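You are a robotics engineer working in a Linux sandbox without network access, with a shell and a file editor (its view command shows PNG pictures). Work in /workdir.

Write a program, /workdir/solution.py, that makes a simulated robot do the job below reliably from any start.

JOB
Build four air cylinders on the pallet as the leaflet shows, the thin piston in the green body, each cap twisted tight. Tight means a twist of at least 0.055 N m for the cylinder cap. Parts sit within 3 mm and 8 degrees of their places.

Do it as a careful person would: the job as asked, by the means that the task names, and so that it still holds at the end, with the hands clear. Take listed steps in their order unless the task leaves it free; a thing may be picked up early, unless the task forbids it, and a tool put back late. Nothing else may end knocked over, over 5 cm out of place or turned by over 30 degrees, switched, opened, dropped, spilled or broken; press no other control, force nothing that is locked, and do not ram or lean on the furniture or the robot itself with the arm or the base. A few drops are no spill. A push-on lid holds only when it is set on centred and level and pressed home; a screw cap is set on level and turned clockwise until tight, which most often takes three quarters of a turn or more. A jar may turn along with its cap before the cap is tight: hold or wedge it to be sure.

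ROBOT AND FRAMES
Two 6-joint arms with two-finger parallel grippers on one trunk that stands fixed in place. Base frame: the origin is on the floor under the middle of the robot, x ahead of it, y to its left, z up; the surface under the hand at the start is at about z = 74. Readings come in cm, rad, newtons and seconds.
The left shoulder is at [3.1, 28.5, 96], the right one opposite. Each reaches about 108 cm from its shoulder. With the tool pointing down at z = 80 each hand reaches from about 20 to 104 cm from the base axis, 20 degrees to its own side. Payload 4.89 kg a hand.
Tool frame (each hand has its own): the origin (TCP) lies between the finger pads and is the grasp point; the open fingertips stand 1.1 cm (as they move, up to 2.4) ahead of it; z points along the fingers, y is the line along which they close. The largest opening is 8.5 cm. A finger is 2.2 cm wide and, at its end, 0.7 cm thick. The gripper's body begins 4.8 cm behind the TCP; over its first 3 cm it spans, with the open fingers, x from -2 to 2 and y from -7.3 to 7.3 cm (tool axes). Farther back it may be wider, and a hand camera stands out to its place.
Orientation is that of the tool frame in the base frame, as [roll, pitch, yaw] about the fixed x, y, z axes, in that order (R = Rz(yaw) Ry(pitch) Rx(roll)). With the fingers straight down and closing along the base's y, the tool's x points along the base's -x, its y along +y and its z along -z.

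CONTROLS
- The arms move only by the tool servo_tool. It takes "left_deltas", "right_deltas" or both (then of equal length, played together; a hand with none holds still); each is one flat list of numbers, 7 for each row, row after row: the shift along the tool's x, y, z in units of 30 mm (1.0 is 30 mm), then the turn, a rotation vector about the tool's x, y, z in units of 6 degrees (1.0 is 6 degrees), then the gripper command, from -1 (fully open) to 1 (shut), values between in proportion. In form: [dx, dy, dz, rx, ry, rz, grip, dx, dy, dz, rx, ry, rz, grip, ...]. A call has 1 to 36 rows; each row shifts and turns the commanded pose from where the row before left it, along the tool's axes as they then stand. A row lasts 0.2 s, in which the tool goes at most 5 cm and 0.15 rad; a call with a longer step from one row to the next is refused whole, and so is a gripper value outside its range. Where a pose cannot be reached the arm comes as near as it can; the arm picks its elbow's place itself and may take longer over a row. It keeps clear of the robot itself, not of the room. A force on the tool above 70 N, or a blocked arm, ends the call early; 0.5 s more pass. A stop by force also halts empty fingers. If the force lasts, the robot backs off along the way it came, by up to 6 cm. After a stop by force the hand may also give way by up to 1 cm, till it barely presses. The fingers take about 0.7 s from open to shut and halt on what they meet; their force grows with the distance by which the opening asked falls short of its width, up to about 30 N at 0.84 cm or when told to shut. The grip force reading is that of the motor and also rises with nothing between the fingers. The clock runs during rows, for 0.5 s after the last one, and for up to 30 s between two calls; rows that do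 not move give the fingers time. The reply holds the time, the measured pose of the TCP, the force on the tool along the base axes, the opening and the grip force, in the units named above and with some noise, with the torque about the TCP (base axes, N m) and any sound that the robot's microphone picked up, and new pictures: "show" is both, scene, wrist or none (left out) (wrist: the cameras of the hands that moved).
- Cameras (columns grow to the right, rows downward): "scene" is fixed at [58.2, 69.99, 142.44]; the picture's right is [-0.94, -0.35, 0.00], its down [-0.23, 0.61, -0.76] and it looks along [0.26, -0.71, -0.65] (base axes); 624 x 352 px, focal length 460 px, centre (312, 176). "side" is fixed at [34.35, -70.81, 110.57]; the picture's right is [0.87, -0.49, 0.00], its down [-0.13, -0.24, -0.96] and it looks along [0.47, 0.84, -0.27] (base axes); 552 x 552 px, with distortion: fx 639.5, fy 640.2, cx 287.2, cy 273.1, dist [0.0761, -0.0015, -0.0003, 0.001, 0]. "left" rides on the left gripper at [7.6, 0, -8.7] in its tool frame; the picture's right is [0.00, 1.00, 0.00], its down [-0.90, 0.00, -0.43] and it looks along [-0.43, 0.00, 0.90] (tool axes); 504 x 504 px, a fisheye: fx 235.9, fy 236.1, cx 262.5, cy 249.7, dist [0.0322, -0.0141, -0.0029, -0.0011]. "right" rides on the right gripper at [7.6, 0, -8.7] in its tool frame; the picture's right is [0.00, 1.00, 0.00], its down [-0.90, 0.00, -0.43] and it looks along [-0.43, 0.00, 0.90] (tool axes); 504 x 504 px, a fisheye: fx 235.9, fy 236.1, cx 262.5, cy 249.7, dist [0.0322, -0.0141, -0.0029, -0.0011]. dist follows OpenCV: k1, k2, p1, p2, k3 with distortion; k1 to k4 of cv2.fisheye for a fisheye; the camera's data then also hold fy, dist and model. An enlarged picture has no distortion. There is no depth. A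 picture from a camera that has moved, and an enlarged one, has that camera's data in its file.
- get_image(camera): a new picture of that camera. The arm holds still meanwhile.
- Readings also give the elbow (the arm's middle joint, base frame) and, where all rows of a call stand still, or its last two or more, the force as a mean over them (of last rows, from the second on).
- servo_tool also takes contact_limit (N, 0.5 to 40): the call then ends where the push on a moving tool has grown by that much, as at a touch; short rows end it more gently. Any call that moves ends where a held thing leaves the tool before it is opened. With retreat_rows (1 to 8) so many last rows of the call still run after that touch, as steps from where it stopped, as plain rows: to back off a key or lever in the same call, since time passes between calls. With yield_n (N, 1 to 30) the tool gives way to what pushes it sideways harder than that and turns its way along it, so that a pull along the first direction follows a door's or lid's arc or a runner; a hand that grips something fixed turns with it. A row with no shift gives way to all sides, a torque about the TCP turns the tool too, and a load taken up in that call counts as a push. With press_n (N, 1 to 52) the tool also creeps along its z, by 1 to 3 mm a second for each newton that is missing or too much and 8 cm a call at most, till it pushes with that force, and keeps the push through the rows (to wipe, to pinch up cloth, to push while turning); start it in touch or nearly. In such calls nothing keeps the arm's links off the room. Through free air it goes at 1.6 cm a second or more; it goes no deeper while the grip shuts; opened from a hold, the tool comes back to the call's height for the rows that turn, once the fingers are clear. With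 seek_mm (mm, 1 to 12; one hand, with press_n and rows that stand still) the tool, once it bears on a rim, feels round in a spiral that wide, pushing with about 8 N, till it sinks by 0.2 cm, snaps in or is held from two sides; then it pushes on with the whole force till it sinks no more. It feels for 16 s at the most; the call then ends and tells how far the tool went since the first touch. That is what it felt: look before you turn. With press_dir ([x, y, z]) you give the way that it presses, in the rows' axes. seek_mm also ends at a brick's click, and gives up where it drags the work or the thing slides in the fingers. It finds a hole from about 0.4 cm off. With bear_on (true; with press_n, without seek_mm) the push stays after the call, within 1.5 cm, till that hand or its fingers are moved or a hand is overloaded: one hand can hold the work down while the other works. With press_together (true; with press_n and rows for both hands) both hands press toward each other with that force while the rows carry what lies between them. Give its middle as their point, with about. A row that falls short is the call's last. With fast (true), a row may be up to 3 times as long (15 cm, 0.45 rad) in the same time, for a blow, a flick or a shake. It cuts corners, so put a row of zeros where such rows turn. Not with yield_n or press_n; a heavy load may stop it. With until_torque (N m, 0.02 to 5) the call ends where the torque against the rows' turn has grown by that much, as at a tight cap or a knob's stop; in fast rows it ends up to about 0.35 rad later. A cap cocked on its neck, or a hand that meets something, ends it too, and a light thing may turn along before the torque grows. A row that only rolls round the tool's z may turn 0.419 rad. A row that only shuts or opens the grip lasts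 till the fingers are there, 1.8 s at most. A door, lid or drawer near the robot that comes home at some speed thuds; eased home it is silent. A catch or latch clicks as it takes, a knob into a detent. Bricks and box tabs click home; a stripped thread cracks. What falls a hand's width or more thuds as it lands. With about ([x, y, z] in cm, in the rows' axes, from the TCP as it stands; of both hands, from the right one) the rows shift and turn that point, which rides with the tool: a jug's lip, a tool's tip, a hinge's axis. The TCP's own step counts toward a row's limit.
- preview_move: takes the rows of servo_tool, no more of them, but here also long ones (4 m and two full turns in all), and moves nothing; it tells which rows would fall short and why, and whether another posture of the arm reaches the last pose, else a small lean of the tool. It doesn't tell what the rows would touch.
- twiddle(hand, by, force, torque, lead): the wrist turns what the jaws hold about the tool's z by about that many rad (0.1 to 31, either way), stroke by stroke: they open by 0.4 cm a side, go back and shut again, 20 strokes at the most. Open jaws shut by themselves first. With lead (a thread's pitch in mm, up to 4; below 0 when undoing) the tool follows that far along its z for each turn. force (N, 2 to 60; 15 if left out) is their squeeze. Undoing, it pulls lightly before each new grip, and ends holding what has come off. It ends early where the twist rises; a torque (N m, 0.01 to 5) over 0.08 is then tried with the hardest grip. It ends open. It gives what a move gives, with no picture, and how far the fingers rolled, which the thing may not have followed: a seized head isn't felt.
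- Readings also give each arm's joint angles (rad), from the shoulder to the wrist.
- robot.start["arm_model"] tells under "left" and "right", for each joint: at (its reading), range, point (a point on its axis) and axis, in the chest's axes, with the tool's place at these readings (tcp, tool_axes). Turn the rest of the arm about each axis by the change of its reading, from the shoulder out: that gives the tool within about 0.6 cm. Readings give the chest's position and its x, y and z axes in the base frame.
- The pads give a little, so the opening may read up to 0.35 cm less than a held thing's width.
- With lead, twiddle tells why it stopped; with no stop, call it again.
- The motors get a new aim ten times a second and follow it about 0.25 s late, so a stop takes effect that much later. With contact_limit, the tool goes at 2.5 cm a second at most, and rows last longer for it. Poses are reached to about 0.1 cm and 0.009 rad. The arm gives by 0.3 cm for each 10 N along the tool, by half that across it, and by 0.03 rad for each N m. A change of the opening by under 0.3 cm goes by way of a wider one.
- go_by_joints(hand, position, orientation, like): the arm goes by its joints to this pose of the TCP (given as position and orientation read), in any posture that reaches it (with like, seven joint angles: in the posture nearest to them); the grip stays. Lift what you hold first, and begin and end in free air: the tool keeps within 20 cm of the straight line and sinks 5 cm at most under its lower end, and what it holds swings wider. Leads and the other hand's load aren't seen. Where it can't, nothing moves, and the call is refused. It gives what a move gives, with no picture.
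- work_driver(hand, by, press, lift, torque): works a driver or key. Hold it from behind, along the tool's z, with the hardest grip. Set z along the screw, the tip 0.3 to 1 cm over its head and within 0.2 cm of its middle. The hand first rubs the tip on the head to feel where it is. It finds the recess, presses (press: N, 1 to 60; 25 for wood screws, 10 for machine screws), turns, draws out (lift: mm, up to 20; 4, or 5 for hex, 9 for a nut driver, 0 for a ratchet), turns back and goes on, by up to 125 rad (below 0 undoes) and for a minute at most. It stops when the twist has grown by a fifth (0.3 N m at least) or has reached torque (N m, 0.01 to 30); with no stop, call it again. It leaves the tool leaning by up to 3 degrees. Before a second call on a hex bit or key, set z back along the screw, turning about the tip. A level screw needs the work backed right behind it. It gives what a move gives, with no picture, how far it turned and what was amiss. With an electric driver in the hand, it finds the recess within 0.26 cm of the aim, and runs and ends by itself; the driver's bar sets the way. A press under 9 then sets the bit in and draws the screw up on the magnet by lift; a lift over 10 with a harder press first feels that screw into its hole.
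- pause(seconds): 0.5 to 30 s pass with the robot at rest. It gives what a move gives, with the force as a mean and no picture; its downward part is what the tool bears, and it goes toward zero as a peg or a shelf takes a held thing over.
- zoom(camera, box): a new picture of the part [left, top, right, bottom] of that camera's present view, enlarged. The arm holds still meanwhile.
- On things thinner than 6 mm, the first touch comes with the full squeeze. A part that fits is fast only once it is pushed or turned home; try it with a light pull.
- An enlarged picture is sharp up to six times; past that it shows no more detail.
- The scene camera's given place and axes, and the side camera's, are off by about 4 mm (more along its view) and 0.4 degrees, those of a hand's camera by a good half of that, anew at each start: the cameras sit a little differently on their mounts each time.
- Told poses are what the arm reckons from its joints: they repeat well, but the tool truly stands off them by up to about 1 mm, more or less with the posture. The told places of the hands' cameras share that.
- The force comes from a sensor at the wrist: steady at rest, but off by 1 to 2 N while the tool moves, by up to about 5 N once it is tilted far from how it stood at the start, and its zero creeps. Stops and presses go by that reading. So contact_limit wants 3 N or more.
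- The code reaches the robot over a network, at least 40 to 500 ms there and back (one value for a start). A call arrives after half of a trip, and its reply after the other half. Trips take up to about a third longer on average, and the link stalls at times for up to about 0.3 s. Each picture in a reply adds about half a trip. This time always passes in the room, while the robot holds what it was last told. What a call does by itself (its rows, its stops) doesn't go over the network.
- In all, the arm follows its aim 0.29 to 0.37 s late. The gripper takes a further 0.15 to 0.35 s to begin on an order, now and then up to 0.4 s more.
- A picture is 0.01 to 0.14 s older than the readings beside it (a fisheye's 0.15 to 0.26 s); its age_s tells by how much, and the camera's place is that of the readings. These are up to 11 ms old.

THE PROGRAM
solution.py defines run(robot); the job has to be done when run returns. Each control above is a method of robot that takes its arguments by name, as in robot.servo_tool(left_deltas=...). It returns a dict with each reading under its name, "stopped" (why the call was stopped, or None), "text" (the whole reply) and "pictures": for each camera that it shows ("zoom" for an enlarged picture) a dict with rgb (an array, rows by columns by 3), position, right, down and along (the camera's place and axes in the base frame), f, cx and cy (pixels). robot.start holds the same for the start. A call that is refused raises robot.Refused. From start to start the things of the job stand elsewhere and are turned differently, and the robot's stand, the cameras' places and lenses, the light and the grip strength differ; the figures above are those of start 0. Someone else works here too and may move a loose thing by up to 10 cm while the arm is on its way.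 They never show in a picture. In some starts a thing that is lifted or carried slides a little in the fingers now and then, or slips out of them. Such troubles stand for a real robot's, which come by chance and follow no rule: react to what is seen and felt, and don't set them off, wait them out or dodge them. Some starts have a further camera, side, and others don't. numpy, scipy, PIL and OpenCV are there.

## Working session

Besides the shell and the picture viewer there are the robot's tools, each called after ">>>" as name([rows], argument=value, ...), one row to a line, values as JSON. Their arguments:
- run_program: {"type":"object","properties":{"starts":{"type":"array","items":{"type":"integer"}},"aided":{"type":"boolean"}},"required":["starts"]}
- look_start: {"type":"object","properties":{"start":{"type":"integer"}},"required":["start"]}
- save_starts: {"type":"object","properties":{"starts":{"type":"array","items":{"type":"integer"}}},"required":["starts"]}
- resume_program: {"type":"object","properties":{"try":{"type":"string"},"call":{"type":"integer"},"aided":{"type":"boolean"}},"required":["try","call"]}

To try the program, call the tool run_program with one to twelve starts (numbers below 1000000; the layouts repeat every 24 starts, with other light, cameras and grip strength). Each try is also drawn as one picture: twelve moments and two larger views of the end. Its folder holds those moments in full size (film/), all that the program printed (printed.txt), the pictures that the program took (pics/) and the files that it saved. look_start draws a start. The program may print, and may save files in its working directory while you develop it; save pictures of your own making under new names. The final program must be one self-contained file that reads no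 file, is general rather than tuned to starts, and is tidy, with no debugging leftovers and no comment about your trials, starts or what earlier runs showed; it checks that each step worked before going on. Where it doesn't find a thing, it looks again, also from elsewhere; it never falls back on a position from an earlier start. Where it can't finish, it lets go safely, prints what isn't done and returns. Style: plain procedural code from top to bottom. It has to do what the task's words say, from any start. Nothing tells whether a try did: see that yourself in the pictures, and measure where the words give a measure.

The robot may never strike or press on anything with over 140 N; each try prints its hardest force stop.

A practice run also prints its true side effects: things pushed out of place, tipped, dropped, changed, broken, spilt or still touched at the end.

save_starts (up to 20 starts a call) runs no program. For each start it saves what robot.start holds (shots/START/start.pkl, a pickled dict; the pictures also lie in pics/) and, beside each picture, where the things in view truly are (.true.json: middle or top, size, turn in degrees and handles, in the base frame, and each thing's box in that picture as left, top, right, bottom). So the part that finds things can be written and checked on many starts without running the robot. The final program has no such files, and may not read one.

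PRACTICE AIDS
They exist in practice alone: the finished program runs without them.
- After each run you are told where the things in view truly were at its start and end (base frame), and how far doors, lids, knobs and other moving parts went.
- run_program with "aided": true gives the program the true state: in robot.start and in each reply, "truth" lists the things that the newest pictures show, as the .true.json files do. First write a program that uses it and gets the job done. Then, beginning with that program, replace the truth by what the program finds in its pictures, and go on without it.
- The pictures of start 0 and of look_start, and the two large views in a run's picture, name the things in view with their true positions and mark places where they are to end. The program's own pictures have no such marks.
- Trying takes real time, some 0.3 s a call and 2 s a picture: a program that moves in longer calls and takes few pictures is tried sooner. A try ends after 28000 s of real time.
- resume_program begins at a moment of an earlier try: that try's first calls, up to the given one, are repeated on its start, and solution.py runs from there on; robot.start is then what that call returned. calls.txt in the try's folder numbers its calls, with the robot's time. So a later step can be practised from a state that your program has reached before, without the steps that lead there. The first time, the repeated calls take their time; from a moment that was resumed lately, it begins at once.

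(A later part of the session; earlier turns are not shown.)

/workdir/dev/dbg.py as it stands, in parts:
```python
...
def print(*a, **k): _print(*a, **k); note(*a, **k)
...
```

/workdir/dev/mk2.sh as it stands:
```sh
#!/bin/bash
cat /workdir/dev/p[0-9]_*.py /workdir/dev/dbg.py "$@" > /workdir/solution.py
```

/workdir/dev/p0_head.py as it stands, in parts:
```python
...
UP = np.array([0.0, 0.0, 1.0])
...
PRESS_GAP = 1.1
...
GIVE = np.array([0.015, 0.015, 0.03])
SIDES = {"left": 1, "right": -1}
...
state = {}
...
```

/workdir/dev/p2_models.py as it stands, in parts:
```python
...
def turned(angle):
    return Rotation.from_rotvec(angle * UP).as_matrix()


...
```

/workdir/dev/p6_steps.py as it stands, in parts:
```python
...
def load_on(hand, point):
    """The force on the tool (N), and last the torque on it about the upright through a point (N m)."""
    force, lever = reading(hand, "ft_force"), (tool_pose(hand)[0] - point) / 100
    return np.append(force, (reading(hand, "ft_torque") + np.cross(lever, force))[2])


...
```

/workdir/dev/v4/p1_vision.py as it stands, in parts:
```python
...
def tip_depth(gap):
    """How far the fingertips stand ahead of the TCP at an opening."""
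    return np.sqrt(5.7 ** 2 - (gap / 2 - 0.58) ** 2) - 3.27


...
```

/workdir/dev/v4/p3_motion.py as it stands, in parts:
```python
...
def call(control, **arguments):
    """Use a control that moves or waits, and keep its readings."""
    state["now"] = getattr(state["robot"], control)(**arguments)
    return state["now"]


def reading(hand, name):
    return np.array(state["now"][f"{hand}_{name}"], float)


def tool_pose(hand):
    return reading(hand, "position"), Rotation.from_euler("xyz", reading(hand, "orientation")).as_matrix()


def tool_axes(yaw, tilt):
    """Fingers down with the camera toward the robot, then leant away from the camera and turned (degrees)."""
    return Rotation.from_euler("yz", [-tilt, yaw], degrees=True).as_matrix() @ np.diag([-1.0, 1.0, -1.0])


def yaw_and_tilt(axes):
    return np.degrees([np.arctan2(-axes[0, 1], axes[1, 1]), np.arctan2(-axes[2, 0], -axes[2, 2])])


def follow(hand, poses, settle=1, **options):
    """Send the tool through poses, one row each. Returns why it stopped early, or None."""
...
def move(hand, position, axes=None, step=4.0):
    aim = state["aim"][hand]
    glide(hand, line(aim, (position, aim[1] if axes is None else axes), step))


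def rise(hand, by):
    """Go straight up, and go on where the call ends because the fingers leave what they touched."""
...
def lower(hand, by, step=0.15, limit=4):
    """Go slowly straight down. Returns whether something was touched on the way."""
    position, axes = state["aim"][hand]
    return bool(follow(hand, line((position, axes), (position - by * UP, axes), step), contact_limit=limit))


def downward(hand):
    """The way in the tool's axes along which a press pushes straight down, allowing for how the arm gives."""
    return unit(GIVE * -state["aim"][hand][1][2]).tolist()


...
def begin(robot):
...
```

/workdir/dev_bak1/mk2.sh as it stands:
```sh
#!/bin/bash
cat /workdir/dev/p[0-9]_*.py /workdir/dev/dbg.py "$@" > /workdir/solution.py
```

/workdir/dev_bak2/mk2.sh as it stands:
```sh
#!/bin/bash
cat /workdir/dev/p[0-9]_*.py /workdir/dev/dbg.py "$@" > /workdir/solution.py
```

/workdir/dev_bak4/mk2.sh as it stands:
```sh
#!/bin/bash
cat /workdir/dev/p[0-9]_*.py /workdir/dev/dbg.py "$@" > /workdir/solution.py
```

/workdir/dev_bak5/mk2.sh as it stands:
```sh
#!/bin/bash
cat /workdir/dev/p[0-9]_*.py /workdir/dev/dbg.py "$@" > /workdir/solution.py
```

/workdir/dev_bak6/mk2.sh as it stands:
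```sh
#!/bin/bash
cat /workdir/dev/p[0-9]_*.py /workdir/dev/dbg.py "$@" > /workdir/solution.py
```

View /workdir/runs/063_start323/film.png

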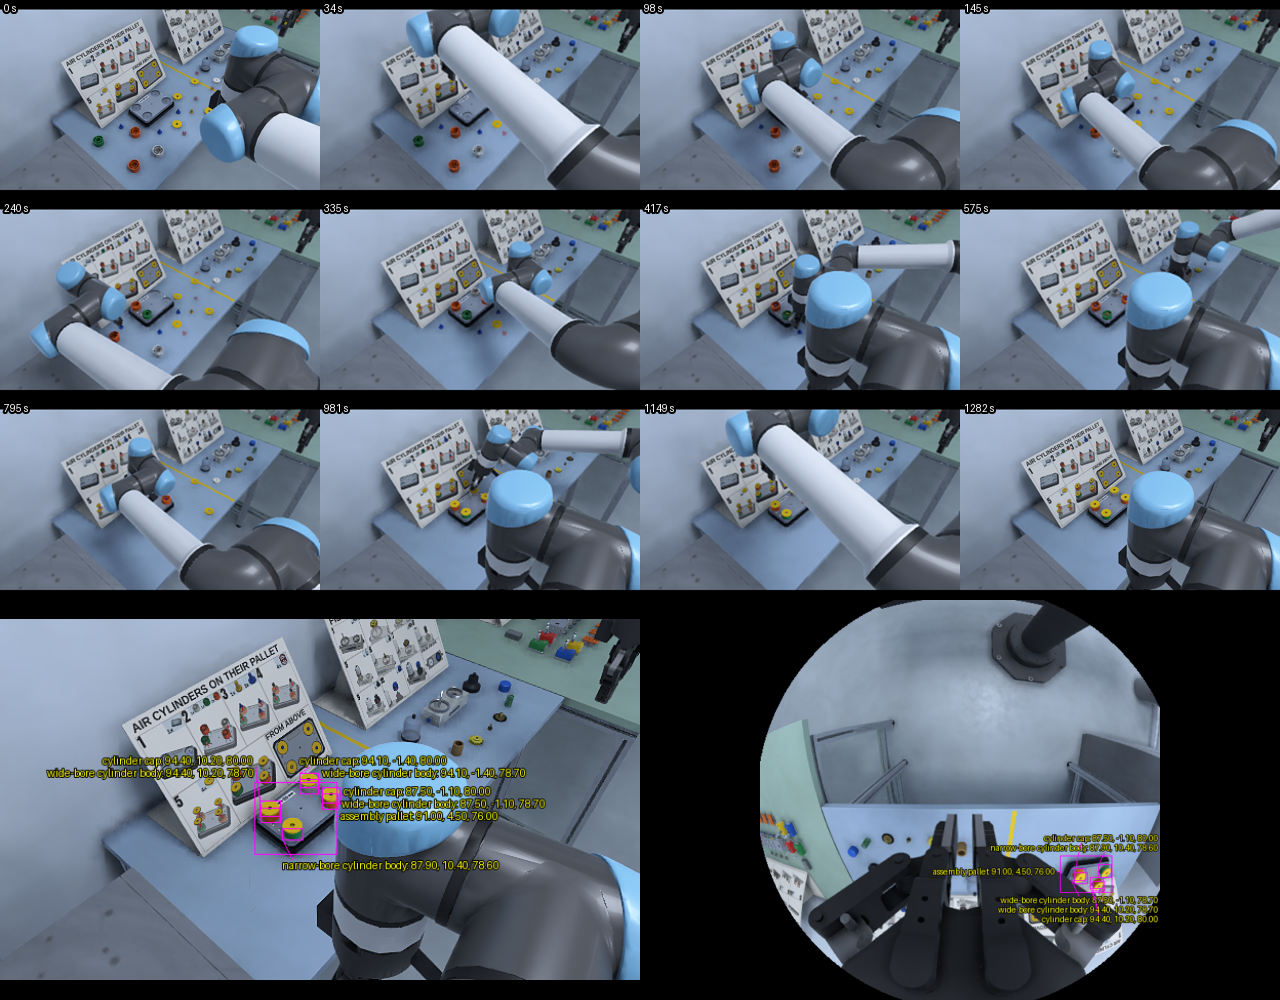

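```bash
cd /workdir && cat > dev/ends.py <<'EOF'
import sys,glob,cv2,numpy as np
tiles=[]
for d in sorted(glob.glob('/workdir/runs/%s_*'%sys.argv[1])):
    im=cv2.imread(sorted(glob.glob(d+'/film/*'))[-1])
    b,g,r=cv2.split(im.astype(float))
    crop=cv2.resize(im[90:290,190:430],None,fx=1.35,fy=1.35,interpolation=cv2.INTER_CUBIC)
    z=cv2.resize(cv2.imread(sorted(glob.glob(d+'/pics/*zoom.png'),key=lambda f:int(f.split('/')[-1].split('_')[0]))[-1]),(90,90))
    crop[-90:,:90]=z
    cv2.putText(crop,d[-3:],(4,18),0,0.6,(0,0,255),2); tiles.append(crop)
while len(tiles)%4: tiles.append(0*tiles[0])
cv2.imwrite('/tmp/ends.png',np.vstack([np.hstack(tiles[i:i+4]) for i in range(0,len(tiles),4)]))
EOF
python3 dev/ends.py 063
```

```text
(no output)
```

View /tmp/ends.png

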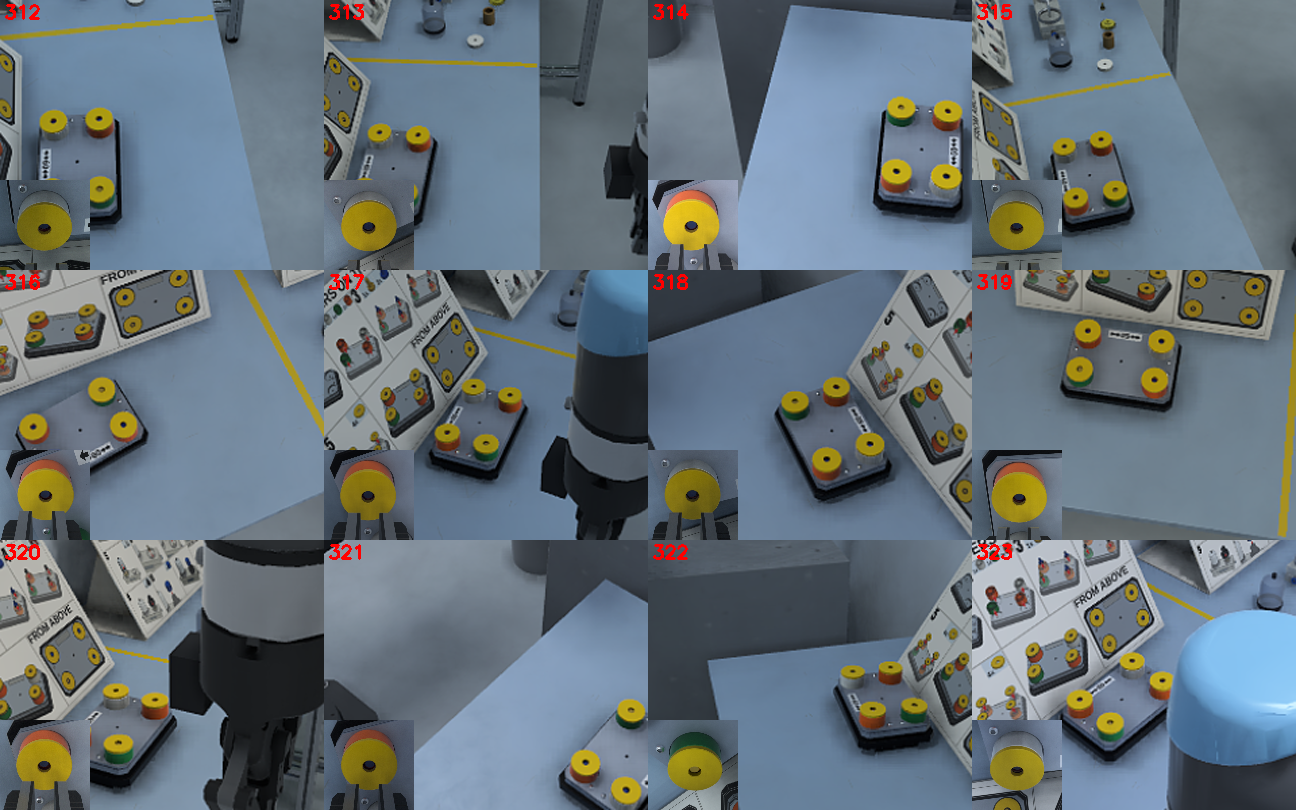

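```bash
cd /workdir && python3 - <<'EOF'
import glob,cv2,numpy as np
tiles=[]
for s in (312,313,315,316,320,321):
    im=cv2.imread(sorted(glob.glob('runs/063_start%d/film/*'%s))[-1])
    crop=cv2.resize(im[140:320,170:470],None,fx=1.4,fy=1.4,interpolation=cv2.INTER_CUBIC)
    cv2.putText(crop,str(s),(4,18),0,0.6,(0,0,255),2); tiles.append(crop)
cv2.imwrite('/tmp/ends.png',np.vstack([np.hstack(tiles[i:i+3]) for i in (0,3)]))
EOF
grep -c "" runs/063_start323/calls.txt; awk '$4=="pause"{printf "%s:%s ",$1,$2}' runs/063_start323/calls.txt
```

```text
611
320:691.3 321:692.6 322:693.9 375:813.8 376:815.1 377:816.5 415:892.6 416:893.9 417:895.2 454:967.2 455:968.5 456:969.8 491:1041.4 492:1042.7 493:1044.0 523:1106.1 524:1107.4 525:1108.7 559:1177.6 560:1178.8 561:1180.1 595:1249.6 596:1250.9 597:1252.2 
```

View /tmp/ends.png

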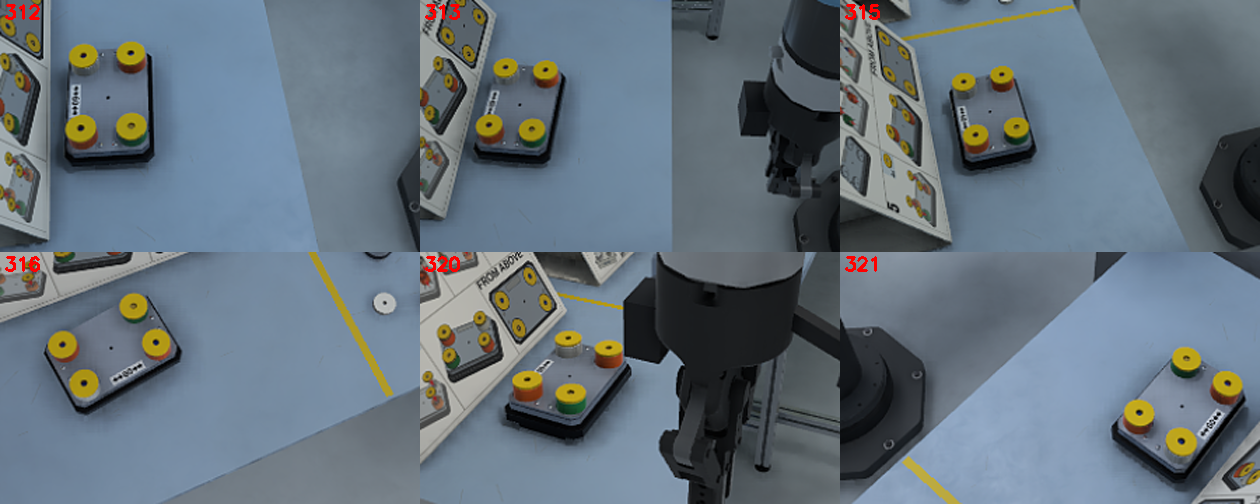

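```bash
cd /workdir && cat > dev/e34.py <<'EOF'


def run(robot):
    begin(robot)
    hand = state["hand"] = min(SIDES, key=lambda h: tool_pose(h)[0][2])
    state["grip"][hand] = float(1 - 2 * PRESS_GAP / 8.5)
    p0, axes0 = tool_pose(hand)
    top = p0 + axes0 @ [1.1, 0, tip_depth(PRESS_GAP)] - 0.7 * UP
    T = robot.get_image(camera=hand)["truth"]
    near = lambda n: min([t for t in T if n in t["name"]], key=lambda t: np.linalg.norm(t["centre"] - top))
    shift = top[:2] - near("cap")["centre"][:2]
    yaw0, tilt0 = yaw_and_tilt(axes0).round()
    print(hand, "top", top, shift, yaw0, tilt0, [near(n)["yaw"] for n in ("cap", "body")])
    # (limit of until_torque or None, degrees per row, ease gain, step)
    for limit, rate, gain, step in [(None, 2.5, 1, 7), (0.07, 2.5, 1, 7), (0.1, 2.5, 1, 7), (0.13, 2.5, 1, 7), (None, 2.5, 0, 7), (None, 5, 1, 15), (None, 2.5, 1, 7), (None, 5, 0, 15)]:
        top, axes0, before = np.array([*(near("cap")["centre"][:2] + shift), top[2]]), tool_axes(yaw0, tilt0), [near(n)["yaw"] for n in ("cap", "body")]
        move(hand, top + 0.7 * UP - axes0 @ [1.1, 0, tip_depth(PRESS_GAP)], axes0, step=1.5)
        zero = np.mean([load_on(hand, top) for _ in range(3) if call("pause", seconds=0.5)], axis=0)
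        lower(hand, 1.2)
        level, out = tool_pose(hand)[0][2], []
        for force, degrees in ((18, 0), (33, 0), (46, 0), (46, 35 if step == 7 else 20)) + ((46, step),) * 3:
            ease = GIVE[0] * (load_on(hand, top) - zero)[:3] * [1, 1, 0] * (gain or degrees == 0)
            aim, axes = state["aim"][hand]
            y0 = yaw_and_tilt(tool_pose(hand)[1])[0]
            turns = [turned(-a) for a in np.linspace(0, np.radians(degrees), max(int(degrees / rate), 4 if step == 7 or not degrees else 3) + 1)[1:]]
            poses = [(top + turn @ (aim + ease - top), turn @ axes) for turn in turns]
            stopped = follow(hand, poses, settle=0, press_n=force, press_dir=downward(hand), **({"until_torque": limit} if limit and degrees else {}))
            L = load_on(hand, top) - zero
            f = turned(np.radians(yaw_and_tilt(tool_pose(hand)[1])[0])).T @ L[:3]
            out.append("%.0f,%.0f/%.2f/%.1f/%.0f%s" % (*f[:2], L[3], reading(hand, "finger_gap"), y0 - yaw_and_tilt(tool_pose(hand)[1])[0], "S" if stopped else ""))
            if stopped and limit == 0.07 and degrees > 10: print(stopped)
            if tool_pose(hand)[0][2] < level - 0.3:
                break
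        rise(hand, 2)
        T = robot.get_image(camera=hand)["truth"]
        print(limit, rate, gain, " ".join(out[2:]), near("cap")["centre"], np.subtract(before, [near(n)["yaw"] for n in ("cap", "body")]) % 360)
        if near("cap")["centre"][2] > 80.15:
            break
EOF
dev/mk2.sh dev/e34.py
```

```text
(no output)
```

>>> resume_program(try="063_start323", call=456, aided=true)

```text
start 323: the program ran to its end; ended at 1163 s after 121 calls; force stops 0; side effects: none; picture: runs/064_start323/film.png
truly, at the start (base frame, cm): assembly pallet middle [90.7, 4.2, 76.0], turned -2.0 degrees; wide-bore cylinder body middle [87.0, 17.9, 75.2], turned -68.0 degrees; wide piston middle [80.3, 11.0, 75.0], turned -88.0 degrees; coil spring middle [80.1, -13.7, 74.7], turned -55.0 degrees; narrow-bore cylinder body middle [94.8, 30.0, 75.1], turned 45.0 degrees; thin piston middle [76.9, -6.2, 75.0], turned 60.0 degrees; coil spring middle [90.1, -28.9, 74.7], turned 15.0 degrees; wide-bore cylinder body middle [74.4, 18.6, 75.2], turned -36.0 degrees; wide piston middle [81.2, -2.3, 75.0], turned -160.0 degrees; coil spring middle [72.3, 5.2, 74.7], turned 32.0 degrees; wide-bore cylinder body middle [76.9, 28.5, 75.2], turned -56.0 degrees; wide piston middle [93.9, 19.3, 75.0], turned 10.0 degrees; coil spring middle [78.0, -24.1, 74.7], turned -166.0 degrees; cylinder cap middle [71.3, -11.2, 74.4], turned -72.0 degrees; cylinder cap middle [87.2, -23.0, 74.4], turned 14.0 degrees; cylinder cap middle [87.2, -9.4, 74.4], turned 154.0 degrees
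truly, at the end (base frame, cm): assembly pallet middle [91.1, 4.6, 76.0], turned -1.0 degrees; wide-bore cylinder body middle [87.7, -1.1, 78.7], turned -94.0 degrees; wide piston middle [87.7, -1.1, 78.8], turned -113.0 degrees; coil spring middle [94.3, 10.4, 78.9], turned -85.0 degrees; narrow-bore cylinder body middle [87.9, 10.4, 78.6], turned 3.0 degrees; thin piston middle [87.9, 10.5, 78.8], turned 28.0 degrees; coil spring middle [94.3, -1.3, 78.9], turned -14.0 degrees; wide-bore cylinder body middle [94.4, -1.2, 78.7], turned 166.0 degrees; wide piston middle [94.3, -1.2, 78.8], turned 63.0 degrees; coil spring middle [87.8, 10.5, 78.9], turned -9.0 degrees; wide-bore cylinder body middle [94.5, 10.3, 78.7], turned -82.0 degrees; coil spring middle [87.7, -1.1, 78.9], turned -152.0 degrees; cylinder cap middle [87.7, -1.1, 80.0], turned -125.0 degrees; cylinder cap middle [94.4, -1.2, 80.0], turned -139.0 degrees; cylinder cap middle [94.5, 10.3, 80.0], turned 43.0 degrees; cylinder cap middle [87.9, 10.4, 79.7], turned -178.0 degrees
right top [93.74  -1.472 80.262] [ 0.04  -0.072] 60.0 20.0 [15.0, -52.0]
None 2.5 1 -10,4/-0.04/1.2/0 -8,0/0.07/1.2/35 -7,-2/-0.04/1.1/7 -7,-1/0.09/1.1/7 -2,-1/-0.03/1.1/7 [93.7, -1.4, 80.0] [40. 27.]
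stopped in row 2 (right hand): the torque grew by the amount asked; the commanded pose is now the measured one
0.07 2.5 1 -10,4/0.02/1.1/0 1,0/-0.01/1.1/0S -1,0/-0.01/1.1/3S -2,2/-0.02/1.1/3S -2,2/-0.04/1.1/2S [93.9, -1.3, 80.0] [5. 5.]
0.1 2.5 1 -9,4/0.01/1.1/-0 -2,2/-0.01/1.1/1S -1,0/-0.02/1.1/2S -0,1/-0.05/1.1/2S -2,2/-0.09/1.1/3S [93.9, -1.3, 80.0] [4. 4.]
0.13 2.5 1 -10,4/0.01/1.1/-0 -3,2/-0.05/1.1/0S -1,0/-0.05/1.1/3S -3,2/-0.09/1.1/3S -2,1/-0.03/1.1/3S [94.0, -1.3, 80.0] [4. 4.]
None 2.5 0 -10,4/-0.01/1.1/0 -3,3/0.06/1.4/34 -1,4/0.09/1.4/7 -1,3/0.07/1.3/7 -2,4/0.05/1.3/7 [94.1, -1.3, 80.0] [24. 24.]
None 5 1 -10,4/-0.00/1.1/-0 -11,0/0.05/1.1/20 -8,0/0.15/1.1/15 -7,0/0.05/1.1/15 -6,-2/0.06/1.1/15 [94.1, -1.3, 80.0] [22. 22.]
None 2.5 1 -10,4/-0.03/1.1/-0 -8,1/0.07/1.1/34 -7,1/0.07/1.1/7 -6,2/0.01/1.1/7 -5,0/0.06/1.1/7 [94.2, -1.3, 80.0] [43. 43.]
None 5 0 -10,4/0.01/1.1/0 -10,1/0.10/1.1/20 -4,1/0.09/1.3/15 -1,3/0.09/1.3/15 -1,-4/-0.12/1.3/15 [94.4, -1.2, 80.0] [12. 13.]
```

```bash
cd /workdir && cp dev/final_v5.txt solution.py
```

```text
(no output)
```

```bash
cd /workdir && cmp solution.py dev/final_v5.txt && echo same
```

```text
same
```

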